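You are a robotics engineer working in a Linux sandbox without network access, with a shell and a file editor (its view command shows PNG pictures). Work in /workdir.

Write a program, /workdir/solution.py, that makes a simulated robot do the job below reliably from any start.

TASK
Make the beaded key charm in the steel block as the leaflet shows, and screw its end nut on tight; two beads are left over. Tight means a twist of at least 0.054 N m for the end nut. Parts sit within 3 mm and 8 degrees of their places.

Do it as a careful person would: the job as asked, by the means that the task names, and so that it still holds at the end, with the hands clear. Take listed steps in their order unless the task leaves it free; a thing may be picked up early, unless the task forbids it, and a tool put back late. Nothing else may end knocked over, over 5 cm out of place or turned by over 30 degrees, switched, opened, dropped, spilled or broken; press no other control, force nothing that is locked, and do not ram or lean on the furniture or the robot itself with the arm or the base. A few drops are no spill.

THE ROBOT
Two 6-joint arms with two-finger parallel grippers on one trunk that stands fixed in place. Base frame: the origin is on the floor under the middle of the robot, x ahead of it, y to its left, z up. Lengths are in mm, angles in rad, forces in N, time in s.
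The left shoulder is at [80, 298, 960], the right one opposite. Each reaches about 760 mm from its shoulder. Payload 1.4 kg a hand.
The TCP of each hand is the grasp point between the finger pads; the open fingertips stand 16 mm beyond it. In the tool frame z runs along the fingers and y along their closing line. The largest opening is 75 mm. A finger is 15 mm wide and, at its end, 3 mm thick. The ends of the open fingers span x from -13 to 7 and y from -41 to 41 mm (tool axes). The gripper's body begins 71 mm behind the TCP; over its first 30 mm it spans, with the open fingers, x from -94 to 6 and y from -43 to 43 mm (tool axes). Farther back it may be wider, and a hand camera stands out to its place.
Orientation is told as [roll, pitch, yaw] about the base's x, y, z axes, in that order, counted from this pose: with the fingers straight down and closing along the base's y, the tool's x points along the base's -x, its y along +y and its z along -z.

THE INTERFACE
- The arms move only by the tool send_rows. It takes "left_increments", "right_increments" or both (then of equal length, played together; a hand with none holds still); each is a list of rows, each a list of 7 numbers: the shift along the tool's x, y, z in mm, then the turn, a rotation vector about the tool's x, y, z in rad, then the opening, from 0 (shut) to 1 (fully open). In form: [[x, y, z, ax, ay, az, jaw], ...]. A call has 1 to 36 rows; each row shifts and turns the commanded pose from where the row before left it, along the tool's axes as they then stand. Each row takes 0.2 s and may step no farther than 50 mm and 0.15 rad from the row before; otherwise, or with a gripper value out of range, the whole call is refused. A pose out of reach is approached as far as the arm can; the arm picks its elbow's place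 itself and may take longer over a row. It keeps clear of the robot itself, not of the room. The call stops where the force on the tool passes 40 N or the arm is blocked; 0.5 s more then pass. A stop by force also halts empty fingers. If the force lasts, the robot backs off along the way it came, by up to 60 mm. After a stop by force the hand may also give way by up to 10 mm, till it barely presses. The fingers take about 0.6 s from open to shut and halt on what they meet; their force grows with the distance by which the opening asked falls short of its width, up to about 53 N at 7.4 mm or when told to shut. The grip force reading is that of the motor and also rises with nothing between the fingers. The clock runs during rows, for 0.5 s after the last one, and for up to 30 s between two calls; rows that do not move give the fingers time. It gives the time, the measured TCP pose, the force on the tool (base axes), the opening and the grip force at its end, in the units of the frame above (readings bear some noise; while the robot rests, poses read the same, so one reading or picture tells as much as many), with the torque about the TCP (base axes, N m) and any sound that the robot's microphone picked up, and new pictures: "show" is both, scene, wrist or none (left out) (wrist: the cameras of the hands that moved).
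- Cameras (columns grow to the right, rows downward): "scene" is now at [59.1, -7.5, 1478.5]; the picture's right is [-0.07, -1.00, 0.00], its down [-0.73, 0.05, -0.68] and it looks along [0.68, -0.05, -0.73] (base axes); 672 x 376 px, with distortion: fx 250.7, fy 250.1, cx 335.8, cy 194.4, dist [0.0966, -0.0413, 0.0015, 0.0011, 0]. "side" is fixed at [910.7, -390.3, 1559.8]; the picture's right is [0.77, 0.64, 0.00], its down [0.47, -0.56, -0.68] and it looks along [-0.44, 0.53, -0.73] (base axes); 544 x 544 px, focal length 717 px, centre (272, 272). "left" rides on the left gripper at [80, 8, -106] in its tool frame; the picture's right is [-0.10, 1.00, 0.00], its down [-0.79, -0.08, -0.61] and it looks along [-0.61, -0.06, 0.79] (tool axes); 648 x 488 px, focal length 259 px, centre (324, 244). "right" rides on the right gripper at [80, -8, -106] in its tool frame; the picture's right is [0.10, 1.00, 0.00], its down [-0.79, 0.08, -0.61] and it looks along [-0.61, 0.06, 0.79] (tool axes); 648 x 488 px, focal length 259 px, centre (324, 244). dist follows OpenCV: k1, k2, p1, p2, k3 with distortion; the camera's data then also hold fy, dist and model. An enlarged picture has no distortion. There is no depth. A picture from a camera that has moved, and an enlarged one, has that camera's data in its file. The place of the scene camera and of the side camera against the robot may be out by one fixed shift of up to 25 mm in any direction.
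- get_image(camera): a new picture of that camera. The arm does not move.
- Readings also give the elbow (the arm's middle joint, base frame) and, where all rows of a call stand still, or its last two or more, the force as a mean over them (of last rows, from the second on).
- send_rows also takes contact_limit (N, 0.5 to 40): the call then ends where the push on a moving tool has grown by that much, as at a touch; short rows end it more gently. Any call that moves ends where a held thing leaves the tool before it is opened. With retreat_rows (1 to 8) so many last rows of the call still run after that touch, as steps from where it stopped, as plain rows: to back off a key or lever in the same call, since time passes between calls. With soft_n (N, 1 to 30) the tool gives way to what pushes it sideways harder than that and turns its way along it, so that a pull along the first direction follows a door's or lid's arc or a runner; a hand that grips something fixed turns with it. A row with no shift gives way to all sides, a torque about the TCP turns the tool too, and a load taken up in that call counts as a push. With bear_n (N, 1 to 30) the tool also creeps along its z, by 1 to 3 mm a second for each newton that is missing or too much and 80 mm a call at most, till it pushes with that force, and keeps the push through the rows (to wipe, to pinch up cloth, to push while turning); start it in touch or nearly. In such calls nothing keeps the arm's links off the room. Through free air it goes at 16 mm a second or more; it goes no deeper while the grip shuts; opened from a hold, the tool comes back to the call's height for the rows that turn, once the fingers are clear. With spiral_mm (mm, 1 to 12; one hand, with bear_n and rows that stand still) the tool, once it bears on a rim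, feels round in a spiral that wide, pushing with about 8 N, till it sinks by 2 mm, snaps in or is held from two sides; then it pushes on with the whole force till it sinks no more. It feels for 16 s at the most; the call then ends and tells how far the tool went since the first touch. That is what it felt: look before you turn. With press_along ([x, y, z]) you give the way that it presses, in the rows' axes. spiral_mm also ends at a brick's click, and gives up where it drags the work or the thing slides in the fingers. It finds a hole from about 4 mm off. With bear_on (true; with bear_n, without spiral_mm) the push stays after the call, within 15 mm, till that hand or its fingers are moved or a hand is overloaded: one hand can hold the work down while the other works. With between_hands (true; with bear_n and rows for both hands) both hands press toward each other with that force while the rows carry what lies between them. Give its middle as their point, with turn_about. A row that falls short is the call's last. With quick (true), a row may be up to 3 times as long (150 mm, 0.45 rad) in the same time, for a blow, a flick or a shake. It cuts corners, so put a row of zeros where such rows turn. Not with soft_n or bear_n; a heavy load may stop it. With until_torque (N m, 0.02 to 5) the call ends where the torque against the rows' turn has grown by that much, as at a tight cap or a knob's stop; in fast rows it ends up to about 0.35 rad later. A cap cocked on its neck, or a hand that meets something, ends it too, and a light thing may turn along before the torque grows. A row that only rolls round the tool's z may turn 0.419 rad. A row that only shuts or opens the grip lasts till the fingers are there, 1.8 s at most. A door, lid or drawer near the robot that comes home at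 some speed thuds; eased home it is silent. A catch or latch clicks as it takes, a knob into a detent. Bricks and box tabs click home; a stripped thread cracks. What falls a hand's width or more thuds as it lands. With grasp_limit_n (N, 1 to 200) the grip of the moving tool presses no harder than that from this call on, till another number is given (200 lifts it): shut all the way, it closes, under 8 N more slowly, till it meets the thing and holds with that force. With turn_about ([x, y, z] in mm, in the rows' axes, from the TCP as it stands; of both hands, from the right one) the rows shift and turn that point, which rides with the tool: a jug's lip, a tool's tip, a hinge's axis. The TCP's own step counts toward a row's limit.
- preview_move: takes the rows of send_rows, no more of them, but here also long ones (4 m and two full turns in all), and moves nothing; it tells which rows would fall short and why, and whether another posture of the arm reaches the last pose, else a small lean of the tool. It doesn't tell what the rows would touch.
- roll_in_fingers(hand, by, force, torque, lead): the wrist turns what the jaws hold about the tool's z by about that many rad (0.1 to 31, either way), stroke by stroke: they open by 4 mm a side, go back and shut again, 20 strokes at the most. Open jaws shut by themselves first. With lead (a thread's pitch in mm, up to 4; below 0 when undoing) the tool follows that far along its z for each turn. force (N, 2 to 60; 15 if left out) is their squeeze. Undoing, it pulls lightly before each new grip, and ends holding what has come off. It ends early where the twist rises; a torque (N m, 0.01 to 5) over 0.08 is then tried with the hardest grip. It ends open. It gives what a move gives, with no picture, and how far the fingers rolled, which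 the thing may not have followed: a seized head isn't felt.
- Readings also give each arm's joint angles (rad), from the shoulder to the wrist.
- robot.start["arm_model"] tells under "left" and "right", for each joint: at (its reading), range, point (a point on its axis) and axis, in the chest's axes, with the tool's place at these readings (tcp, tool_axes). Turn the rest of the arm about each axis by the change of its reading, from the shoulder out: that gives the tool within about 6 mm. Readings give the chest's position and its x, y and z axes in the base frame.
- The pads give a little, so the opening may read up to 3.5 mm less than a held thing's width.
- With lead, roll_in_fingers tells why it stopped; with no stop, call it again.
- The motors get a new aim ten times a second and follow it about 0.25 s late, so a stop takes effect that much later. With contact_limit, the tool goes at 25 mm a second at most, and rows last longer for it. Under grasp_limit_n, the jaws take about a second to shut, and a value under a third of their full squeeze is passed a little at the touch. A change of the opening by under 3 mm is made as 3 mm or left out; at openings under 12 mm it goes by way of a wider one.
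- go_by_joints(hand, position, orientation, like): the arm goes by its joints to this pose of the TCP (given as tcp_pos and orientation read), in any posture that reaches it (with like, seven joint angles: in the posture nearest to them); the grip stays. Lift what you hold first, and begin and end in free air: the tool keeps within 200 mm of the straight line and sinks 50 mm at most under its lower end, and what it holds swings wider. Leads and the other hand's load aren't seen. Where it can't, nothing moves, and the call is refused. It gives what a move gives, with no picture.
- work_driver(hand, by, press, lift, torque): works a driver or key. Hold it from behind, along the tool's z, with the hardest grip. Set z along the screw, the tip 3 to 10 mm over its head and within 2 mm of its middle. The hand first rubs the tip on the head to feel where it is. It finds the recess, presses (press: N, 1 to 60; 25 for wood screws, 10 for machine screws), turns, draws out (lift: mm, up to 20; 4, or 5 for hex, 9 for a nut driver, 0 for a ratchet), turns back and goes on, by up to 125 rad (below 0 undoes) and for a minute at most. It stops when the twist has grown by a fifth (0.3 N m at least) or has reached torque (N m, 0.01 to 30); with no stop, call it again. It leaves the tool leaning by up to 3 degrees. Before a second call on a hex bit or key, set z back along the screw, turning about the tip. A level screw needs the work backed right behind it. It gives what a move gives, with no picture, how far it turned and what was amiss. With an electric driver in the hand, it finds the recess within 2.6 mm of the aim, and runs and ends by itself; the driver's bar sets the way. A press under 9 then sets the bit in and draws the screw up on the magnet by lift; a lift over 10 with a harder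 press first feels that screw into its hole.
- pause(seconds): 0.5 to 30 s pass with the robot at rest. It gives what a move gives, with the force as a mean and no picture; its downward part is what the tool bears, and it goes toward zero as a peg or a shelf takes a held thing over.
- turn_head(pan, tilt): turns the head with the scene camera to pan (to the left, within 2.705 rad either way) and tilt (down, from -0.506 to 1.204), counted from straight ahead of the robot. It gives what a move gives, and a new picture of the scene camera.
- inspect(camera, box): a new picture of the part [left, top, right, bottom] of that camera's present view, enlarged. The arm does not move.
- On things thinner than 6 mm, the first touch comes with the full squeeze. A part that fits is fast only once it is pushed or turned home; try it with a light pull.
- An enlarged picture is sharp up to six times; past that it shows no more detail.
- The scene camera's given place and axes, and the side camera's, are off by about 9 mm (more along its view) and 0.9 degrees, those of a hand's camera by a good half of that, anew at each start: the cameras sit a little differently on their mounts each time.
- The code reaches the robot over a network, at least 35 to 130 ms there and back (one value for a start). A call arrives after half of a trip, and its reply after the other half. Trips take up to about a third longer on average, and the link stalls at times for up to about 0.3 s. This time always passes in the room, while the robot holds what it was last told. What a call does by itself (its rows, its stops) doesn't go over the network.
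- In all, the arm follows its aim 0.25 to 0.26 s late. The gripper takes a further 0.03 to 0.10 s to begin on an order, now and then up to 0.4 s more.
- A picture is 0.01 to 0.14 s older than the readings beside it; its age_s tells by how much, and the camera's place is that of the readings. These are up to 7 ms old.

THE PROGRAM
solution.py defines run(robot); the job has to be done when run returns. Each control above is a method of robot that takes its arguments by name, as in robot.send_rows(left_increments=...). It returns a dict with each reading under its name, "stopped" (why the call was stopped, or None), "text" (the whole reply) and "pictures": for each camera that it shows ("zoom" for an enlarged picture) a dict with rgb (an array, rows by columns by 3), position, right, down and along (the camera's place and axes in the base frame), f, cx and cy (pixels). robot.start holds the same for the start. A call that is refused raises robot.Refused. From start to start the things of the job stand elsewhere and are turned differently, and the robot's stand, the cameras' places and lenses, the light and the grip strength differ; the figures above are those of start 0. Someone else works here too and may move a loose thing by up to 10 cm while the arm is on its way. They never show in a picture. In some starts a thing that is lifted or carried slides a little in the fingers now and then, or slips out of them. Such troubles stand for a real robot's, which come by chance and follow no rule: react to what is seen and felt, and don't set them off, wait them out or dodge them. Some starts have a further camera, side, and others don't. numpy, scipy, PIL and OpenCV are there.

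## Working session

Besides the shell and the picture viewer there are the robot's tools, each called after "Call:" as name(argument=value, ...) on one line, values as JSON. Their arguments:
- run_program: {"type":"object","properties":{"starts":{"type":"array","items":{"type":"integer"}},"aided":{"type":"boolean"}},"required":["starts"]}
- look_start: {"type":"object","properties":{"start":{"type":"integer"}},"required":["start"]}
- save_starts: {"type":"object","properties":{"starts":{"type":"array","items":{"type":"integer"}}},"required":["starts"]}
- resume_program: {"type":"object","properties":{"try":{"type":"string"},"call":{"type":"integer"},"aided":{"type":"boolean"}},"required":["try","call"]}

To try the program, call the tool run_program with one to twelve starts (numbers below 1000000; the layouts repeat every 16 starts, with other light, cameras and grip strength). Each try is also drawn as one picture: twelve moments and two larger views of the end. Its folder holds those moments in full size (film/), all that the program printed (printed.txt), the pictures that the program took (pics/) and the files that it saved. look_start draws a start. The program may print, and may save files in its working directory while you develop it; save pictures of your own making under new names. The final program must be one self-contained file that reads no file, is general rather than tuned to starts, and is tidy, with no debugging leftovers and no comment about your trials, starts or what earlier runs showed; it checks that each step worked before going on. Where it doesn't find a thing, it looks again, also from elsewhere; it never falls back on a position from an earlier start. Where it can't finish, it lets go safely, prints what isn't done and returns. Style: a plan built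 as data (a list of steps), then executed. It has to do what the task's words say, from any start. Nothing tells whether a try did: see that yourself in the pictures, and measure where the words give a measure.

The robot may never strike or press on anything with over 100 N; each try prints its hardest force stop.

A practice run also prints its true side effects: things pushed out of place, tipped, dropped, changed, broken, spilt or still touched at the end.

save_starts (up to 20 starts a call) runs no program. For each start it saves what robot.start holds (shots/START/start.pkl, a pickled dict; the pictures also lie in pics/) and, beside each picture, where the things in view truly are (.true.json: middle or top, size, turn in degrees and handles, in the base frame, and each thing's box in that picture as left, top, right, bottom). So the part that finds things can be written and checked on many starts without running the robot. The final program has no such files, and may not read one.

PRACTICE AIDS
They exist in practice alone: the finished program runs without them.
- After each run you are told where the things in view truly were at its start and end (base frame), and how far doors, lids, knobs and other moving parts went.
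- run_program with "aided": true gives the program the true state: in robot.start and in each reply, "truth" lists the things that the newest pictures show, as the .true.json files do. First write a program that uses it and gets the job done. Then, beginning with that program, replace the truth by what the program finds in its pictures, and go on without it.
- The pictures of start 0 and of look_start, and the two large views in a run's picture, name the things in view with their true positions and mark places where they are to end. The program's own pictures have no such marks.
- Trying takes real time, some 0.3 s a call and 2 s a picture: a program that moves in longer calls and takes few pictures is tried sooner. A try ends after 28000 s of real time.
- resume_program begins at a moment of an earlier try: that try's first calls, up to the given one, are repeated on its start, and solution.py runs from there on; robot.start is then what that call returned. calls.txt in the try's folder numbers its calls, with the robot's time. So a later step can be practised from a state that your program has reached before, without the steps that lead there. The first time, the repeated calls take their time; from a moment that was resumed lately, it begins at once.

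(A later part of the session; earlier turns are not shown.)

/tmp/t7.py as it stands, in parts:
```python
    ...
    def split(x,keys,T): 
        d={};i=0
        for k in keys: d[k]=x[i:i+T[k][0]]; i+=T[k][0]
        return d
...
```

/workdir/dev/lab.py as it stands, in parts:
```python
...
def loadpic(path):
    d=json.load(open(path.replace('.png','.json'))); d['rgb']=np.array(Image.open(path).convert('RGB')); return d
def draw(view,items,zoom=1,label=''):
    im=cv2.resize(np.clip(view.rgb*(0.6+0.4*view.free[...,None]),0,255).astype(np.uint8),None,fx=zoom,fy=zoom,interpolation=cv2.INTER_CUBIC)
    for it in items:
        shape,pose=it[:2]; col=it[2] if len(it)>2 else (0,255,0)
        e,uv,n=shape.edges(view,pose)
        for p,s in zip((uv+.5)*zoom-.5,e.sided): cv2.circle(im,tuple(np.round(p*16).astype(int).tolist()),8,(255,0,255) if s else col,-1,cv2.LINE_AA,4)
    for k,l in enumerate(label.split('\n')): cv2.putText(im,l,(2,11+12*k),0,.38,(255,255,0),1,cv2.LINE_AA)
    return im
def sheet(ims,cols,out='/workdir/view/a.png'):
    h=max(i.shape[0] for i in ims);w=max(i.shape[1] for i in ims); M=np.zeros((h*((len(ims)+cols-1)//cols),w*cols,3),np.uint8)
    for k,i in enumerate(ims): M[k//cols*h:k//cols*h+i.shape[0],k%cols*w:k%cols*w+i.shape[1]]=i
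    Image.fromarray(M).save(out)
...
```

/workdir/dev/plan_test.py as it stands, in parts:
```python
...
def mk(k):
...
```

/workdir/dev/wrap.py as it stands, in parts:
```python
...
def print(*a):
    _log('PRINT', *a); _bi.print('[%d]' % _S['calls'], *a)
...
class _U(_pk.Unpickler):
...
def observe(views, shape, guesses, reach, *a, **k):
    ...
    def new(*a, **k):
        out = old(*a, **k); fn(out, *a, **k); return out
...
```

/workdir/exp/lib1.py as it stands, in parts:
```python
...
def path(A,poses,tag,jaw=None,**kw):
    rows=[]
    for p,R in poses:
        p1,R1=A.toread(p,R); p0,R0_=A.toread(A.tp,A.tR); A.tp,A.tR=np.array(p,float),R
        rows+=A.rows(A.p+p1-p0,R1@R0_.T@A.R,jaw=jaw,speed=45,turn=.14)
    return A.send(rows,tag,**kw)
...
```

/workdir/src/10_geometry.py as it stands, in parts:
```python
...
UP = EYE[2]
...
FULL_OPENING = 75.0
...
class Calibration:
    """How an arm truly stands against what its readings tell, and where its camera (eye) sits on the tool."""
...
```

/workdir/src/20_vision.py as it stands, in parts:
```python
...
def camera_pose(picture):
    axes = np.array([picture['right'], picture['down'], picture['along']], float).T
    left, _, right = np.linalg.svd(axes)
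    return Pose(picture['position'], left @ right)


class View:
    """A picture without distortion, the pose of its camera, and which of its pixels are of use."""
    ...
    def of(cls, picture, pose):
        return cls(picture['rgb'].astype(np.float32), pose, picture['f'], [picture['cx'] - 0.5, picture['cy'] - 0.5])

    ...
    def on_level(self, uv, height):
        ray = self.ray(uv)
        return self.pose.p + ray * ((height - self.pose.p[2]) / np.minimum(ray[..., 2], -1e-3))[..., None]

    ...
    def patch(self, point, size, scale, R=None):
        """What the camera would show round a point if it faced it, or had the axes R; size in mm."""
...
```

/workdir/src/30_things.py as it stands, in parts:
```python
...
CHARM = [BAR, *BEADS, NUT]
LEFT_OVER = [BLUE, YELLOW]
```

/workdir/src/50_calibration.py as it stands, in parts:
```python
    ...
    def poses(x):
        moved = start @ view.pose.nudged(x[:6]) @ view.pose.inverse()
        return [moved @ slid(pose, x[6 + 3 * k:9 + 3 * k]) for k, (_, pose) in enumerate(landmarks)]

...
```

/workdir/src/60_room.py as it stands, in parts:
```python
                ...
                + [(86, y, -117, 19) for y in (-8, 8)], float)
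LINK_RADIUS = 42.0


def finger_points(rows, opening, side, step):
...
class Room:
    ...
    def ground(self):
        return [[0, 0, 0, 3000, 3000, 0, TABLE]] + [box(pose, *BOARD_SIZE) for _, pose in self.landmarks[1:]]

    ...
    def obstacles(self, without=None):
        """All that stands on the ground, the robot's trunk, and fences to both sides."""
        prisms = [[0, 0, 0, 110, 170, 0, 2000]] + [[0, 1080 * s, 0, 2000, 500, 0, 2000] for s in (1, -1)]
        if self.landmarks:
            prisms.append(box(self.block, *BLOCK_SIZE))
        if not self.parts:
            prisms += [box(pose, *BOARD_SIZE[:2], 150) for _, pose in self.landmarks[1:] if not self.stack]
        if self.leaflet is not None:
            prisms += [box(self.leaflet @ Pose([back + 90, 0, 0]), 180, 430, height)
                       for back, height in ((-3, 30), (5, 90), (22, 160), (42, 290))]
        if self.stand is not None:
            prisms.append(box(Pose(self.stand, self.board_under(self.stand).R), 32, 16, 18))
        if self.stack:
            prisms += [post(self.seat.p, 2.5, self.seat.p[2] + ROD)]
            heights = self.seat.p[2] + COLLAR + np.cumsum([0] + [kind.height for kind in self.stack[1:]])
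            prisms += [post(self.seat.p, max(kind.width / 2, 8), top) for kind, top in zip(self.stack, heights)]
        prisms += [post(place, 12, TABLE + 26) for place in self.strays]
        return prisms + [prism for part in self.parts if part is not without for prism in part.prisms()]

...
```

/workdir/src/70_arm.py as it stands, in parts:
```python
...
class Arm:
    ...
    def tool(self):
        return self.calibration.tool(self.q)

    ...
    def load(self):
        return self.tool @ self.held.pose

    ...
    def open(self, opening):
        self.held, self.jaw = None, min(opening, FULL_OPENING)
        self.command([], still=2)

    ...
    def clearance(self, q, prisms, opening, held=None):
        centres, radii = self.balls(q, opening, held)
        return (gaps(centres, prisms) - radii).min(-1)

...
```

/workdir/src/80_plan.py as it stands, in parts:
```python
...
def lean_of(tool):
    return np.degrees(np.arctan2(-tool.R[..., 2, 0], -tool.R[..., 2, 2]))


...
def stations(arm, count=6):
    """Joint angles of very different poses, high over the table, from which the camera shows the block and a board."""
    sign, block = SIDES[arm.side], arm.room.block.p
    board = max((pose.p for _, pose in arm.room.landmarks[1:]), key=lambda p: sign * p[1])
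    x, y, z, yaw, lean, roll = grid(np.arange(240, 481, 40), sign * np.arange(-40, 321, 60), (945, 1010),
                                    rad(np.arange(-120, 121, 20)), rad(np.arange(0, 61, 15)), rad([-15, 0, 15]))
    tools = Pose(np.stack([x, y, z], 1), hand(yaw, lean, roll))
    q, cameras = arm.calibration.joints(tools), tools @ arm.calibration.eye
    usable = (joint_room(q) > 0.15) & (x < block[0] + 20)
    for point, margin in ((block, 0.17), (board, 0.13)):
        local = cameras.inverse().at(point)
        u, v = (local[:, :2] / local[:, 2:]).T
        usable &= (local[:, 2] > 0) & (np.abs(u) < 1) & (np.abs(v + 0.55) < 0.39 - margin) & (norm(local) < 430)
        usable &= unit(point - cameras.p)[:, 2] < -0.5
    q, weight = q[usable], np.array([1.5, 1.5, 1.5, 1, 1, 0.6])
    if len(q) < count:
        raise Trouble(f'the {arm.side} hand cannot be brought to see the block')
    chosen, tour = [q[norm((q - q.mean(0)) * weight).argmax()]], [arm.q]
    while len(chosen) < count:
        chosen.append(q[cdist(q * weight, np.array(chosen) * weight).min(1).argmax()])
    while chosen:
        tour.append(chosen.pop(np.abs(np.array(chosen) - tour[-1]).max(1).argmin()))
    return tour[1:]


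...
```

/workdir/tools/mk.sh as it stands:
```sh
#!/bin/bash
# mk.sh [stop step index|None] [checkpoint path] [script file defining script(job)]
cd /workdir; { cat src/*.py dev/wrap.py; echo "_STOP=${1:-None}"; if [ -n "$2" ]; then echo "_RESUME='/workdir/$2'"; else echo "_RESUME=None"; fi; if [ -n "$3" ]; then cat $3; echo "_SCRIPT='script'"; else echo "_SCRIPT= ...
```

Call:
run_program(starts=[0], aided=true)

```text
start 0: the program ran to its end; ended at 315 s after 154 calls; force stops 0; side effects: none; picture: runs/022_start0/film.png
truly, at the start (base frame, mm): charm bar middle [527.0, -72.0, 810.0], turned -90.0 degrees; brass spacer bead middle [572.0, 245.0, 745.0], turned -70.0 degrees; round birch bead middle [424.0, 258.0, 755.0], turned -161.0 degrees; teal faceted bead middle [459.0, -79.0, 754.0], turned 12.0 degrees; white disc bead middle [484.0, 171.0, 751.0], turned 65.0 degrees; round red bead middle [590.0, 339.0, 748.0], turned 45.0 degrees; walnut barrel bead middle [449.0, 294.0, 756.0], turned -85.0 degrees; brass spacer bead middle [504.0, -184.0, 751.0], turned -23.0 degrees; end nut middle [527.0, -29.0, 747.0], turned 108.0 degrees; bead board middle [484.0, 245.0, 743.0], turned -85.0 degrees; round blue bead middle [524.0, 196.0, 754.0], turned -85.0 degrees; slotted steel block middle [512.0, 68.0, 754.0], turned -90.0 degrees; yellow faceted bead middle [462.0, -114.0, 753.0], turned -90.0 degrees; bar board middle [492.0, -112.0, 748.0], turned -90.0 degrees
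truly, at the end (base frame, mm): charm bar middle [527.0, -72.0, 810.0], turned -90.0 degrees; brass spacer bead middle [572.0, 245.0, 745.0], turned -70.0 degrees; round birch bead middle [424.0, 258.0, 755.0], turned -161.0 degrees; teal faceted bead middle [459.0, -79.0, 754.0], turned 12.0 degrees; white disc bead middle [484.0, 171.0, 751.0], turned 65.0 degrees; round red bead middle [590.0, 339.0, 748.0], turned 45.0 degrees; walnut barrel bead middle [449.0, 294.0, 756.0], turned -85.0 degrees; brass spacer bead middle [504.0, -184.0, 751.0], turned -23.0 degrees; end nut middle [527.0, -29.0, 747.0], turned 108.0 degrees; yellow faceted bead middle [462.0, -114.0, 753.0], turned -90.0 degrees; bar board middle [492.0, -112.0, 748.0], turned -90.0 degrees; slotted steel block middle [512.0, 68.0, 754.0], turned -90.0 degrees; bead board middle [484.0, 245.0, 743.0], turned -85.0 degrees; round blue bead middle [524.0, 196.0, 754.0], turned -85.0 degrees
[22] measure the robot against the block and the boards: the right arm finds no free way
[40] measure the robot against the block and the boards: the right arm finds no free way
[60] measure the robot against the block and the boards: the right arm finds no free way
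[78] measure the robot against the block and the boards: the right arm finds no free way
[98] measure the robot against the block and the boards: the right arm finds no free way
[116] measure the robot against the block and the boards: the right arm finds no free way
[136] measure the robot against the block and the boards: the right arm finds no free way
[154] measure the robot against the block and the boards: the right arm finds no free way
[154] Not done: measure the robot against the block and the boards; stand the bar in the block; thread the brass spacer bead; thread the round birch bead; thread the teal faceted bead; thread the white disc bead; thread the round red bead; thread the walnut barrel bead; thread the brass spacer bead; start the end nut; screw the end nut tight; take the hands away
```

```bash
cd /workdir; head -16 runs/022_start0/log.txt | cut -c1-170; cat > /tmp/t1.py <<'EOF'
exec(open('/workdir/dev/plan_test.py').read().split("if __name__")[0])
for k in (0,2,3):
    job=mk(k); job.room.parts=[]; job.room.stand=None
    for arm in job.arms:
        arm.calibration=Calibration(arm.side,arm.calibration.eye)
        print(k,arm.side,[(arm.calibration.tool(q).p.round().tolist(),round(float(lean_of(arm.calibration.tool(q)))),round(float(arm.clearance(q,job.room.ground()+job.room.obstacles(),75)))) for q in stations(arm)])
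EOF
python /tmp/t1.py
```

```text
   0     0 STEP measure the robot against the block and the boards cpu 0
   0     0 CHECKPOINT measure the robot against the block and the boards
   1     1     r park<park<calibrate 3 at [ 235.3 -439.3 1000.3] yl -1 -1 lag [-0.3 -0.7 -0.3] [ 1.1 -1.3  0.1] o 75.0 0 F [ 5.3 -0.7  2.5] Mz -0.04
   2     4     l park<park<calibrate 8 at [234.6 442.1 997.6] yl 1 1 lag [ 0.4 -2.1  2.4] [-1.1  1.3 -0.1] o 75.0 0 F [1.9 0.8 1. ] Mz -0.02
  11    10     l travel<calibrate<carry_out 10 at [440.1 262.3 948.6] yl -50 31 lag [-0.1 -2.3 -3.6] [-0.7  1.3 -0.5] o 75.0 0 F [4.2 1.3 2.1] Mz -0.01
  12    13     l travel<calibrate<carry_out 11 at [480.5 316.8 949.1] yl 5 2 lag [-0.5  3.2 -4.1] [-0.2  1.8  0.4] o 75.0 0 F [-6.5 -0.9 -0.4] Mz -0.05
  13    15     l travel<calibrate<carry_out 8 at [479.9  80.9 945.4] yl 20 16 lag [ 0.1 -0.9 -0.4] [0.  0.8 0.2] o 75.0 0 F [-3.3  1.6 -1.2] Mz -0.02
  14    18     l travel<calibrate<carry_out 10 at [ 398.6  198.5 1006.4] yl 10 31 lag [1.4 1.5 3.6] [-0.6  0.2 -0.4] o 75.0 0 F [ 2.  -1.1  0. ] Mz 0.03
  15    20     l travel<calibrate<carry_out 7 at [319.9 201.1 941.8] yl -10 46 lag [ 0.1 -1.1  3.2] [-0.4  0.3 -0.5] o 75.0 0 F [ 3.   0.4 -2.6] Mz 0.02
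  16    23     l travel<calibrate<carry_out 10 at [320.7 141.1 942.2] yl 30 46 lag [-0.7 -1.1  2.8] [0.3 0.5 0.1] o 75.0 0 F [-0.1  2.2 -0.6] Mz 0.03
  17    28     l park<calibrate<carry_out 18 at [233.5 439.9 999.1] yl 1 0 lag [1.5 0.1 0.9] [-0.7  0.2 -0.1] o 75.0 0 F [3.2 1.6 0.9] Mz 0.03
  18    32     r travel<calibrate<carry_out 17 at [ 440.1 -141.2  939.7] yl 89 30 lag [-0.1  1.2  5.3] [ 1.3 -0.7  0.5] o 75.0 0 F [-0.3  0.   0. ] Mz -0.04
  19    35     r travel<calibrate<carry_out 13 at [358.6 -21.5 937.3] yl 41 29 lag [1.4 1.5 7.7] [ 0.9 -1.1 -0.6] o 75.0 0 F [1.9 1.  0.4] Mz 0.01
  20    38     r travel<calibrate<carry_out 9 at [ 357.9 -139.   940.9] yl -9 45 lag [ 2.1 -1.   4.1] [ 0.9 -0.7 -0.2] o 75.0 0 F [1.3 1.  0.6] Mz 0.03
  21    40     r travel<calibrate<carry_out 8 at [ 440.2 -141.1  944.1] yl -25 1 lag [-0.2  1.1  0.9] [ 0.6  0.4 -0.4] o 75.0 0 F [-2.9 -0.6 -1.3] Mz 0.02
  22    43     r travel<calibrate<carry_out 10 at [441.6  40.1 942.3] yl 31 16 lag [-1.6 -0.1  2.7] [-0.1  0.2  0.5] o 75.0 0 F [-10.7  -8.4  -4.7] Mz -0.09
0 left [([440.0, 260.0, 945.0], 31, 30), ([320.0, 200.0, 945.0], 46, 79), ([440.0, 140.0, 945.0], 31, 30), ([280.0, 80.0, 945.0], 46, 3), ([280.0, 140.0, 945.0], 45, -5), ([480.0, 80.0, 945.0], 15, 63)]
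0 right [([400.0, -140.0, 945.0], 46, 33), ([360.0, -20.0, 945.0], 31, 8), ([440.0, -140.0, 945.0], 0, 30), ([360.0, 40.0, 1010.0], 31, 8), ([280.0, -80.0, 945.0], 46, -24), ([480.0, -140.0, 945.0], 31, 30)]
2 left [([440.0, 260.0, 945.0], 46, 33), ([480.0, 200.0, 945.0], 0, 29), ([360.0, -40.0, 945.0], 45, -10), ([320.0, 140.0, 945.0], 46, 17), ([440.0, 20.0, 945.0], 45, 47), ([480.0, 200.0, 945.0], 16, 29)]
2 right [([480.0, -200.0, 945.0], 31, 30), ([400.0, 40.0, 945.0], 30, 15), ([360.0, -20.0, 945.0], 46, -7), ([360.0, -140.0, 945.0], 46, 40), ([360.0, -80.0, 945.0], 61, -9), ([480.0, -80.0, 1010.0], 16, 94)]
3 left [([480.0, 140.0, 945.0], 0, 29), ([320.0, -40.0, 945.0], 30, -1), ([240.0, 80.0, 945.0], 46, -36), ([360.0, 200.0, 945.0], 0, 45), ([400.0, -40.0, 945.0], 31, 30), ([480.0, 140.0, 945.0], 31, 30)]
3 right [([440.0, -260.0, 945.0], 31, 30), ([400.0, -200.0, 945.0], 31, 30), ([280.0, -200.0, 945.0], 46, 10), ([320.0, -20.0, 945.0], 46, -20), ([400.0, 40.0, 945.0], 15, 38), ([400.0, -200.0, 1010.0], 16, 60)]
```

View /workdir/runs/022_start0/film.png

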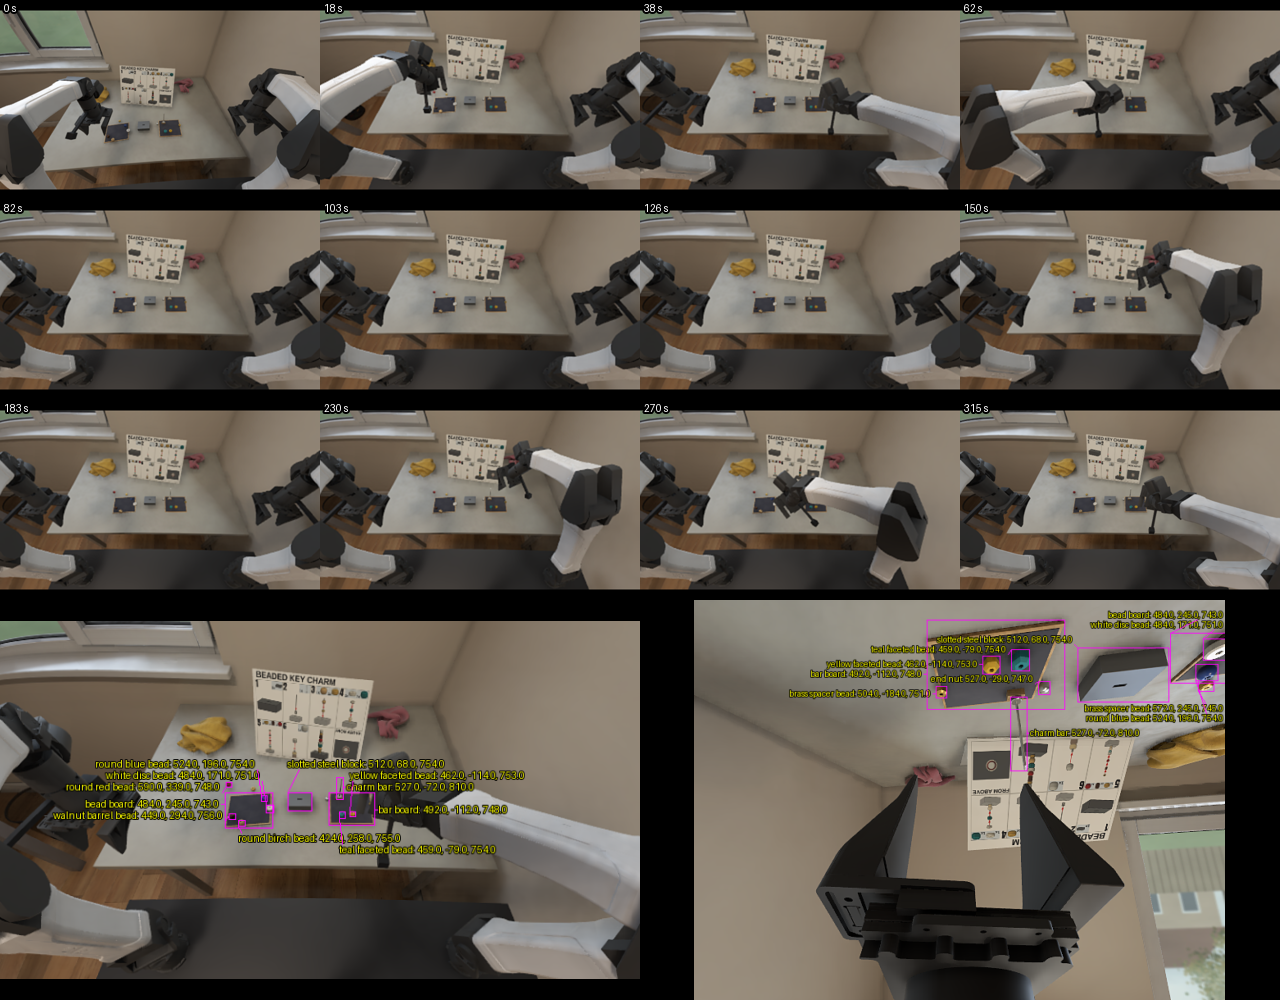

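```bash
cd /workdir; cat > /tmp/t2.py <<'EOF'
exec(open('/workdir/dev/lab.py').read())
p=loadpic('/workdir/start0/pics/000_side.png'); v=View.of(p,camera_pose(p))
for z in (870,885,900,915): print(z,[v.on_level(np.array(uv,float),z).round() for uv in ((247,90),(185,57),(0,228),(150,108))])
D=pickle.load(open('/workdir/runs/020_start3/data.pkl','rb')); w=D['wide']; Image.fromarray(w['rgb']).save('view/a.png')
K=np.array([[w['f'],0,w['cx']],[0,w['f'],w['cy']],[0,0,1]]); uv=cv2.undistortPoints(np.array([[[133,298]],[[520,297]],[[330,298.]]]),K,np.array(w['dist']),P=K)[:,0]
v=View.of(w,camera_pose(w))
for z in (870,885,900,915): print(z,v.on_level(uv,z).round().tolist())
EOF
python /tmp/t2.py
```

```text
870 [array([190., 412., 870.]), array([ 31., 422., 870.]), array([152., -71., 870.]), array([100., 267., 870.])]
885 [array([206., 395., 885.]), array([ 50., 404., 885.]), array([168., -78., 885.]), array([118., 253., 885.])]
900 [array([221., 377., 900.]), array([ 69., 386., 900.]), array([185., -85., 900.]), array([136., 238., 900.])]
915 [array([237., 360., 915.]), array([ 88., 369., 915.]), array([201., -92., 915.]), array([153., 224., 915.])]
870 [[191.0, 382.0, 870.0], [193.0, -348.0, 870.0], [186.0, 11.0, 870.0]]
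885 [[187.0, 372.0, 885.0], [190.0, -340.0, 885.0], [182.0, 10.0, 885.0]]
900 [[184.0, 362.0, 900.0], [186.0, -331.0, 900.0], [179.0, 10.0, 900.0]]
915 [[180.0, 353.0, 915.0], [182.0, -322.0, 915.0], [175.0, 10.0, 915.0]]
```

```bash
cd /workdir; python - <<'EOF'
p='src/60_room.py'; s=open(p).read()
s=s.replace("prisms = [[0, 0, 0, 110, 170, 0, 2000]] + [[0, 1080 * s, 0, 2000, 500, 0, 2000] for s in (1, -1)]","prisms = TRUNK + [[0, 1080 * s, 0, 2000, 500, 0, 2000] for s in (1, -1)]")
s=s.replace("LINK_RADIUS = 42.0\n","LINK_RADIUS = 42.0\nTRUNK = [[0, 0, 0, 190, 400, 0, 885], [0, 0, 0, 0, 0, 70, 2000]]\n")
open(p,'w').write(s)
p='src/80_plan.py'; s=open(p).read()
s=s.replace("    q, weight = q[usable], np.array","    usable[usable] = arm.clearance(q[usable], arm.room.obstacles(), FULL_OPENING) > 25\n    q, weight = q[usable], np.array")
open(p,'w').write(s)
EOF
python /tmp/t1.py | cut -c1-250; tools/mk.sh 3
```

```text
0 left [([440.0, 260.0, 945.0], 31, 30), ([320.0, 200.0, 945.0], 46, 60), ([440.0, 140.0, 945.0], 31, 30), ([280.0, 80.0, 945.0], 46, 59), ([280.0, 140.0, 945.0], 45, 63), ([480.0, 80.0, 945.0], 15, 63)]
0 right [([400.0, -140.0, 945.0], 46, 33), ([360.0, -20.0, 945.0], 31, 63), ([440.0, -140.0, 945.0], 0, 30), ([360.0, 40.0, 1010.0], 31, 106), ([280.0, -80.0, 945.0], 46, 59), ([480.0, -140.0, 945.0], 31, 30)]
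2 left [([440.0, 260.0, 945.0], 46, 33), ([480.0, 200.0, 945.0], 0, 29), ([360.0, -40.0, 945.0], 45, 67), ([320.0, 140.0, 945.0], 46, 59), ([440.0, 20.0, 945.0], 45, 82), ([480.0, 200.0, 945.0], 16, 29)]
2 right [([480.0, -200.0, 945.0], 31, 30), ([400.0, 40.0, 945.0], 30, 82), ([360.0, -20.0, 945.0], 46, 63), ([360.0, -140.0, 945.0], 46, 63), ([360.0, -80.0, 945.0], 61, 42), ([480.0, -80.0, 1010.0], 16, 94)]
3 left [([480.0, 140.0, 945.0], 0, 29), ([360.0, 200.0, 945.0], 0, 45), ([280.0, 140.0, 945.0], 46, 59), ([280.0, 20.0, 945.0], 46, 59), ([400.0, -40.0, 945.0], 31, 88), ([480.0, 140.0, 945.0], 31, 30)]
3 right [([440.0, -260.0, 945.0], 31, 30), ([400.0, -200.0, 945.0], 31, 30), ([280.0, -200.0, 945.0], 46, 59), ([320.0, -20.0, 945.0], 46, 59), ([400.0, 40.0, 945.0], 15, 38), ([400.0, -200.0, 1010.0], 16, 94)]
```

Call:
run_program(starts=[0], aided=true)

```text
start 0: the program ran to its end; ended at 157 s after 126 calls; force stops 0; side effects: none; picture: runs/023_start0/film.png
truly, at the start (base frame, mm): charm bar middle [527.0, -72.0, 810.0], turned -90.0 degrees; brass spacer bead middle [572.0, 245.0, 745.0], turned -70.0 degrees; round birch bead middle [424.0, 258.0, 755.0], turned -161.0 degrees; teal faceted bead middle [459.0, -79.0, 754.0], turned 12.0 degrees; white disc bead middle [484.0, 171.0, 751.0], turned 65.0 degrees; round red bead middle [590.0, 339.0, 748.0], turned 45.0 degrees; walnut barrel bead middle [449.0, 294.0, 756.0], turned -85.0 degrees; brass spacer bead middle [504.0, -184.0, 751.0], turned -23.0 degrees; end nut middle [527.0, -29.0, 747.0], turned 108.0 degrees; bead board middle [484.0, 245.0, 743.0], turned -85.0 degrees; round blue bead middle [524.0, 196.0, 754.0], turned -85.0 degrees; slotted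 steel block middle [512.0, 68.0, 754.0], turned -90.0 degrees; yellow faceted bead middle [462.0, -114.0, 753.0], turned -90.0 degrees; bar board middle [492.0, -112.0, 748.0], turned -90.0 degrees
truly, at the end (base frame, mm): charm bar middle [512.0, 68.0, 817.0], turned -90.0 degrees; brass spacer bead middle [572.0, 245.0, 745.0], turned -70.0 degrees; round birch bead middle [424.0, 258.0, 755.0], turned -161.0 degrees; teal faceted bead middle [458.0, -80.0, 754.0], turned 13.0 degrees; white disc bead middle [484.0, 171.0, 751.0], turned 65.0 degrees; round red bead middle [590.0, 339.0, 748.0], turned 45.0 degrees; walnut barrel bead middle [449.0, 294.0, 756.0], turned -85.0 degrees; brass spacer bead middle [512.0, 68.0, 776.0], turned -64.0 degrees; end nut middle [527.0, -29.0, 747.0], turned 108.0 degrees; slotted steel block middle [512.0, 68.0, 754.0], turned -90.0 degrees; round blue bead middle [524.0, 196.0, 754.0], turned -85.0 degrees; yellow faceted bead middle [461.0, -114.0, 753.0], turned -90.0 degrees; bar board middle [491.0, -112.0, 748.0], turned -90.0 degrees; bead board middle [484.0, 245.0, 743.0], turned -85.0 degrees; leaflet middle [811.0, 38.0, 873.0], turned -100.0 degrees
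[78] thread the brass spacer bead: the brass spacer bead and its place are not made out from both hands
[86] thread the brass spacer bead: the brass spacer bead and its place are not made out from both hands
[93] thread the brass spacer bead: the brass spacer bead and its place are not made out from both hands
[97] thread the brass spacer bead: the brass spacer bead and its place are not made out from both hands
[101] thread the brass spacer bead: the brass spacer bead and its place are not made out from both hands
```

```bash
cd /workdir; cat > tools/lg.sh <<'EOF'
#!/bin/bash
# lg.sh dir from to [width]
awk -v a=$2 -v b=$3 '$1>=a && $1<=b' /workdir/runs/$1/log.txt | tr -s ' ' | sed 's/\[ /[/g; s/ \]/]/g; s/\. / /g; s/\.\]/]/g; s/<carry_out//; s/ F \[.*Mz/ Mz/' | cut -c1-${4:-150}
EOF
cat > tools/ob.py <<'EOF'
# ob.py dir from to [cols] : sheet of observation drawings
import sys,glob,os,numpy as np
from PIL import Image
d,a,b=sys.argv[1],int(sys.argv[2]),int(sys.argv[3]); cols=int(sys.argv[4]) if len(sys.argv)>4 else 5; key=sys.argv[5] if len(sys.argv)>5 else ''
F=sorted([f for f in glob.glob('/workdir/runs/%s/obs/*%s*.jpg'%(d,key)) if a<=int(os.path.basename(f).split('_')[0])<=b],key=lambda f:[int(x) for x in os.path.basename(f)[:-4].split('_') if x.isdigit()])
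M=Image.new('RGB',(260*cols,260*((len(F)+cols-1)//cols)))
for k,f in enumerate(F): M.paste(Image.open(f),(k%cols*260,k//cols*260))
M.save('/workdir/view/a.png')
EOF
chmod +x tools/lg.sh; tools/lg.sh 023_start0 24 80 230 | grep -v CHECKP| cut -c1-165; python tools/ob.py 023_start0 0 78
```

```text
 24 52 r park<calibrate 21 at [237.3 -438.1 1008.6] yl -1 0 lag [-2.3 -1.9 -8.6] [0.6 0.1 0.1] o 75.0 0 Mz 0.00
 24 52 STEP stand the bar in the block cpu 9
 31 52 survey [('charm', 515, -68, 762, 2), ('brass', 557, 251, 745, 0), ('birch', 410, 264, 755, 0), ('teal ', 446, -75, 754, 0), ('white', 470, 177, 752, 0), ('red
 31 52 grip right charm bar cost 1.9 yl 48 47 hold [33.9 -0 42.9] [-70.7 0 -70.7] open 17 cpu 0.2
 32 69 r travel<pick_up<take 16 at [463.9 -67.8 912.8] yl 20 22 lag [1.3 -0.6 -0.8] [0.2 -0.1 -0.1] o 17.2 0 Mz 0.02
 33 69 obs examine q [70] shift [0.1 -0.6 2.3] z [-4.5 -0.2 99.9]
 33 69 colour charm bar [-0.3 2 2] misfit 0.3
 33 69 part charm bar [517.1 -67.9 762.4] tilt 3 TRUE [12.1 -4 -0.8] tilt 3 yaw -90.0
 33 69 grip right charm bar cost 2.0 yl 52 47 hold [33.9 -0 42.9] [-70.7 0 -70.7] open 17 cpu 0.1
 34 72 r travel<pick_up<take 9 at [511 -71 885.4] yl 52 47 lag [-2 -0.6 -3.9] [-0 0.5 0.3] o 17.2 0 Mz -0.03
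 35 72 obs examine q [71 75] shift [-0.2 -0 0.1] [0.8 -1.6 -1.9] z [-4.2 -0.1 99.9]
 35 72 colour charm bar [-4.6 9 -1.6] misfit 1.5
 35 72 part charm bar [518.5 -68.5 759.5] tilt 2 TRUE [10.5 -3.4 2.1] tilt 3 yaw -90.0
 35 72 grip right charm bar cost 1.9 yl 52 47 hold [33.9 -0 42.9] [-70.7 0 -70.7] open 17 cpu 0.2
 36 74 r travel<pick_up<take 2 at [512.3 -73.8 832.5] yl 52 47 lag [-0.5 0.6 -0.9] [-0.1 0.3 0] o 17.2 0 Mz -0.12
 37 75 r creep<pick_up 1 at [511.6 -73.8 825.8] yl 52 47 lag [0.4 0.5 -0.2] [-0 0.1 0.1] o 17.2 0 Mz -0.03
 38 76 r creep<pick_up 1 at [512.5 -73.9 819.5] yl 52 47 lag [-0.4 0.4 0.1] [-0.1 0.1 0] o 17.2 0 Mz -0.01
 39 76 r creep<pick_up 1 at [511.3 -73.9 813.4] yl 52 46 lag [1 0.3 0.3] [0.1 -0.2 0] o 17.2 0 Mz -0.02
 40 78 r close<pick_up<take 0 at [511.3 -73.6 813.1] yl 52 47 lag [1 0 0.7] [0 0 0.1] o 2.5 52 Mz -0.03
 41 79 r pick_up<take 2 at [508.4 -73.4 851.1] yl 52 46 lag [2.7 0.7 7.5] [0.3 -0.9 -0.1] o 2.5 52 Mz 0.00
 42 81 r travel<line_up<seat_bar 7 at [491.6 66.4 851.1] yl 51 45 lag [2.3 1.5 3.8] [0.2 -0.4 -0.4] o 2.5 54 Mz 0.04
 43 85 l travel<line_up<seat_bar 12 at [435.8 180.1 871.7] yl -59 45 lag [-3.9 -1.6 -2.7] [-0.3 0.6 -0.6] o 75.0 0 Mz 0.01
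 45 85 obs compare q [58 35] shift [-0.9 -1.2 2.3] [1 1.6 -1] z [0.3 0.8 100]
 45 85 obs compare q [66 87] shift [-0.6 -3 2.2] [0.9 1.2 -1.2] z [-0.9 -0.4 100]
 45 85 hold [31.2 0.4 44.3] [-70.7 0.5 -70.7] target [1.6 0.5 -0.1] load [-3.2 -0.3 29.7] yaw 7.2
 46 86 r line_up<seat_bar 1 at [493 65.6 842.9] yl 43 45 lag [0.7 1.5 1.4] [0.3 -0.3 -0] o 2.5 53 Mz 0.15
 47 87 r settle<line_up 1 at [492.3 65.7 840.8] yl 44 44 lag [1.4 1.3 3.5] [0.4 -0.4 -0.2] o 2.5 53 Mz 0.04
 48 88 r settle<line_up 1 at [494 66.7 841.3] yl 43 45 lag [-0.2 0.4 3] [0.1 -0.1 0.2] o 2.5 53 Mz 0.05
 50 88 obs compare q [61 34] shift [-2.6 -3 1.9] [0.2 -0.6 -0.6] z [0 -0.1 100]
 50 88 obs compare q [54 82] shift [-1.2 -0.4 -0.4] [-0.5 0.4 -1.2] z [0.2 -0.1 100]
 50 88 hold [31.4 0.3 43.8] [-70.6 0.5 -70.9] target [0.9 0.8 -0.6] load [0.5 -1.1 20.7] yaw -0.8
 51 89 r creep<seat_bar 1 at [494.9 67.3 838.3] yl 44 45 lag [-1.4 0.5 2.5] [-0.2 0 0.2] o 2.5 53 Mz -0.13
 52 90 r creep<seat_bar 1 at [493.5 68.9 835.8] yl 44 45 lag [0.1 -1.2 1.5] [-0.3 0.1 0.1] o 2.5 53 Mz 0.01
 53 91 r creep<seat_bar 1 at [493.6 69.1 835.1] yl 44 45 lag [-0.1 -1.3 -1.2] [-0.4 0.2 0] o 2.5 53 Mz 0.00
 54 92 r creep<seat_bar 1 at [493.8 69.1 834.1] yl 44 45 lag [-0.3 -1.4 -3.8] [-0.3 0.1 0.1] o 2.9 53 Mz 0.02
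 55 92 r creep<seat_bar 1 at [494 68.8 834.1] yl 44 45 lag [-0.5 -1 -7.2] [-0.4 0.2 0.1] o 2.9 53 Mz 0.01
 56 93 r creep<seat_bar 1 at [494.3 68.3 833.3] yl 44 45 lag [-0.8 -0.5 -9.9] [-0.4 0.2 0.1] o 2.9 53 Mz -0.07
 57 96 r seat_bar 3 at [494.5 67.9 833.2] yl 44 45 lag [-0.9 -0.1 -9.9] [-0.3 0.5 0.1] o 2.9 53 Mz -0.07
 58 96 r creep<seat_bar 1 at [494.7 67.9 832.4] yl 44 45 lag [-1.1 -0.1 -12.6] [-0.3 0.5 0.1] o 2.9 53 Mz -0.08
 59 98 r seat_bar 3 at [493.9 68.4 832.7] yl 44 45 lag [-0.3 -0.6 -12.9] [-0.3 0.4 -0] o 2.9 53 Mz 0.00
 60 104 r seat_bar 5 at [494.7 69.8 821] yl 45 45 lag [-1.2 -2 -1.2] [-0.2 0.1 -0.9] o 2.9 53 Mz 0.15
 61 105 r open<release<seat_bar 0 at [494.7 69.9 820.2] yl 44 45 lag [-1.1 -2.1 -0.4] [-0.3 0.2 -0.4] o 18.8 0 Mz 0.08
 62 106 r release<seat_bar 1 at [472.5 50.5 860.5] yl 44 45 lag [-1.7 -4.9 1.2] [-0.2 0.2 -0.4] o 18.8 0 Mz 0.06
 63 106 obs in_place q [75] shift [-0.4 -1.9 2.3] z [0.4 -0.1 100]
 63 106 colour charm bar [-0.3 8 -41.1] misfit 1.6
 63 106 STEP thread the brass spacer bead cpu 18
 63 106 grip right brass spacer bead cost 2.6 yl 86 37 hold [3.3 -0 14] [-60.9 0 -79.3] open 29 cpu 0.3
 64 109 r travel<pick_up<take 9 at [467.5 -182.2 826.6] yl 50 22 lag [-0.5 -2.3 0.1] [-0.1 -0.1 -0.2] o 28.8 0 Mz 0.08
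 65 109 obs examine q [75] shift [0.6 -1.5 2.6] z [-0.2 -0.1 100]
 65 109 colour brass spacer bead [21.7 -59.7 -50.1] misfit 1.0
 65 109 part brass spacer bead [492.7 -180.6 751.4] tilt 0 TRUE [10.3 -3.4 -0.4] tilt 0 yaw -23.0
 65 109 grip right brass spacer bead cost 2.8 yl 84 37 hold [3.3 0 14] [-60.9 0 -79.3] open 29 cpu 0.1
 66 112 r travel<pick_up<take 7 at [492.7 -184.9 832.4] yl 84 37 lag [-0.6 -1.5 -2.9] [0.1 0.4 0] o 28.8 0 Mz -0.05
 67 112 obs examine q [74 74] shift [-1.3 -1.5 2.1] [-0.2 -3.6 0.7] z [0.1 -0.5 100]
 67 112 colour brass spacer bead [20.2 -53.9 -53.2] misfit 0.9
 67 112 part brass spacer bead [492.5 -181.9 750.1] tilt 0 TRUE [10.5 -2.1 0.9] tilt 0 yaw -23.0
 67 112 grip right brass spacer bead cost 2.7 yl 82 37 hold [3.3 -0 14] [-60.9 0 -79.3] open 29 cpu 0.1
 68 113 r travel<pick_up<take 2 at [492 -188.1 785.2] yl 82 37 lag [-0.2 0.3 -4] [0.1 0.4 -0.6] o 28.8 0 Mz 0.03
 69 114 r creep<pick_up 1 at [491.5 -188.2 778.1] yl 82 38 lag [0.2 0.4 -2.9] [-0 0 -0.1] o 28.8 0 Mz 0.06
 70 115 r creep<pick_up 1 at [490.9 -187.6 772.3] yl 82 38 lag [0.8 -0.1 -3.1] [-0 0 -0.1] o 28.8 0 Mz 0.05
 71 116 r creep<pick_up 1 at [491.2 -187.5 766.5] yl 82 38 lag [0.5 -0.3 -3.3] [-0 0 -0.1] o 28.8 0 Mz 0.05
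 72 116 r creep<pick_up 1 at [491.5 -187.5 763.7] yl 82 38 lag [0.2 -0.3 -3.9] [-0 -0 -0.1] o 28.8 0 Mz 0.02
 73 119 r close<pick_up<take 0 at [490.4 -186.6 763.9] yl 82 38 lag [1.3 -1.2 -4] [-0.4 -0.1 0.1] o 14.7 14 Mz 0.00
 74 120 r pick_up<take 2 at [489.7 -186.7 805.2] yl 82 38 lag [2 -1 3] [-0.4 -0.6 0.2] o 14.7 14 Mz 0.03
 75 123 r travel<line_up<thread 12 at [494.9 72.3 912] yl 53 38 lag [0.5 -2.9 4.8] [-0.2 -0.4 -0.2] o 14.7 14 Mz 0.13
 76 125 l travel<line_up<thread 5 at [398.1 147.4 979.6] yl -40 45 lag [1.8 2 2.4] [0 0.2 0.3] o 75.0 0 Mz 0.00
 78 125 obs compare q [64 26] shift [-0.9 -1.1 1.3] [3.4 3.5 1] z [0.4 -1 100]
 78 125 obs compare q [77 48] shift [-1.3 -1.6 0.7] [-1.7 1.9 -4.9] z [0.7 0.2 100]
 78 125 PRINT thread the brass spacer bead: the brass spacer bead and its place are not made out from both hands
 79 126 r travel<line_up<thread 1 at [496.7 72 914.9] yl 53 38 lag [-1.2 -2.7 1.9] [-0.4 -0.2 -0.1] o 14.7 14 Mz 0.04
 80 128 l travel<line_up<thread 1 at [397.8 147.8 979.8] yl -40 45 lag [2 1.5 2.1] [-0 0.2 0.2] o 75.0 0 Mz -0.04
```

View /workdir/view/a.png

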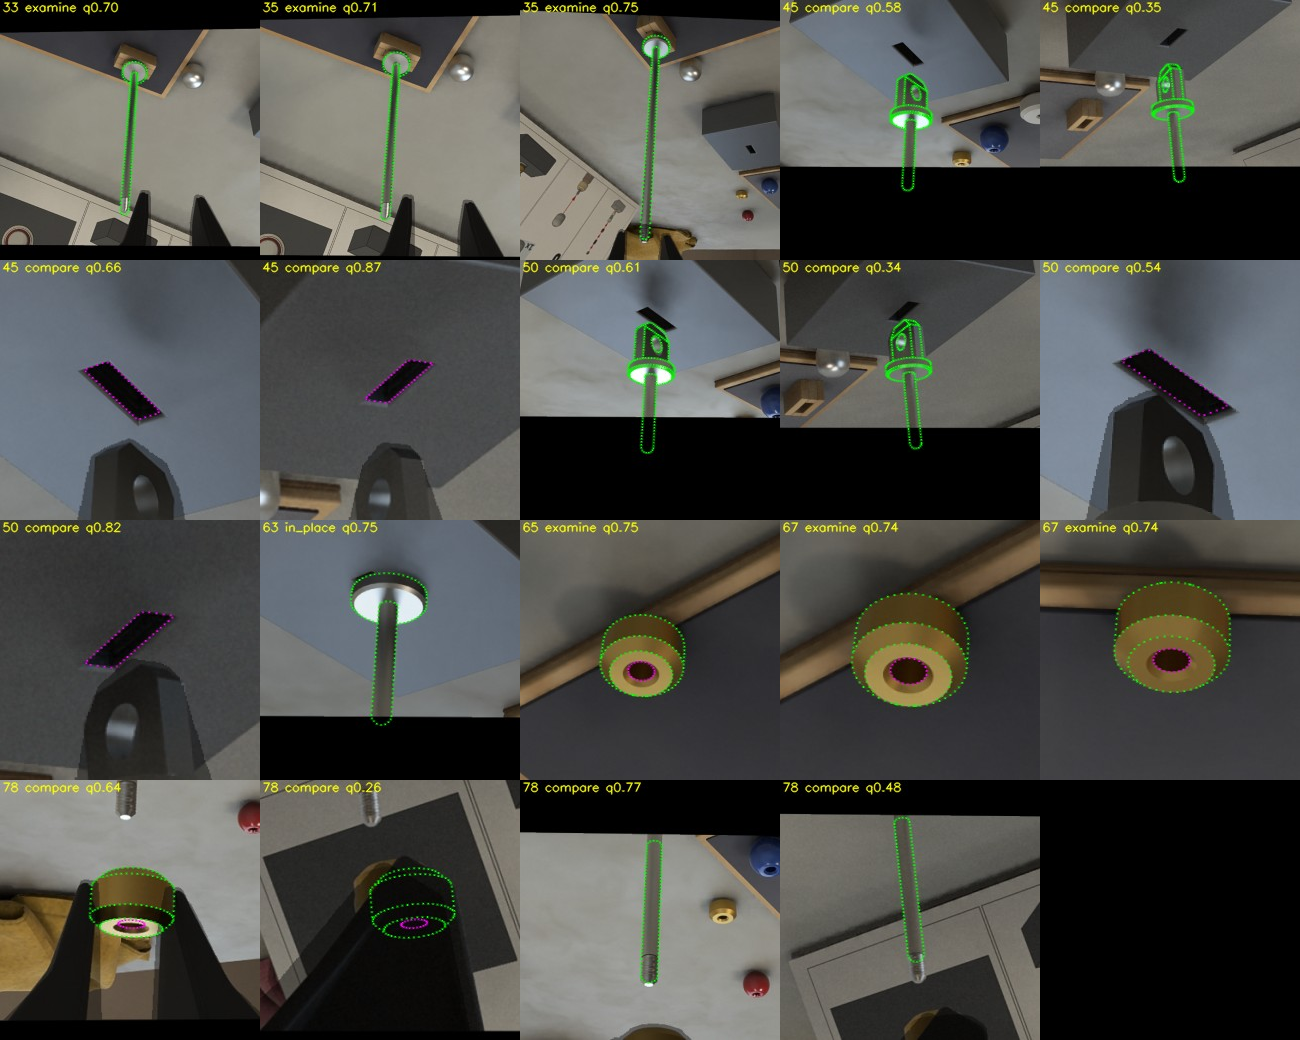

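```bash
cd /workdir; cat >> dev/lab.py <<'EOF'
_KINDS={k.name:k for k in CHARM+LEFT_OVER}
class _U(pickle.Unpickler):
    def persistent_load(s,i): return None if i[0]=='robot' else _KINDS[i[1]] if i[0]=='kind' else globals()[i[1]]
def load_obs(path):
    V,shape,guesses,reach,a,k=_U(open(path,'rb')).load(); views=[]
    for png,pose,f,c,free in V:
        rgb=cv2.imdecode(png,1).astype(np.float32); views.append(View(rgb,pose,f,c,np.unpackbits(free)[:rgb.shape[0]*rgb.shape[1]].reshape(rgb.shape[:2]).astype(np.float32)))
    return views,shape.shape if isinstance(shape,Kind) else shape,guesses,reach,a,k
def obs_files(run,call=None,key=''):
    return sorted(glob.glob('/workdir/runs/%s/obs/%s*%s.pkl'%(run,'%03d_'%call if call is not None else '',key)),key=lambda f:int(os.path.basename(f).split('_')[1]))
def load_job(path): return _U(open(path,'rb')).load()[2]
EOF
cat > /tmp/t3.py <<'EOF'
exec(open('/workdir/dev/lab.py').read())
ims=[]
for c in (45,50):
    F=obs_files('023_start0',c); v,s,g,r,a,k=load_obs(F[0]); seen=observe(v,s,g,r,*a,**k); v2,s2,g2,r2,a2,k2=load_obs(F[1]); sl=observe(v2,s2,g2,r2,*a2,**k2)
    for i in (0,1):
        p=v[i].patch(seen.poses.p[i]-12*UP,(34,44),12); p.rgb=255*(p.rgb/255)**.6; z=330/p.free.shape[1]
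        ims.append(draw(p,[(s,seen.poses[i]),(s2,sl.poses[i])],z)); ims.append(draw(p,[],z))
sheet(ims,4)
EOF
python /tmp/t3.py
```

```text
(no output)
```

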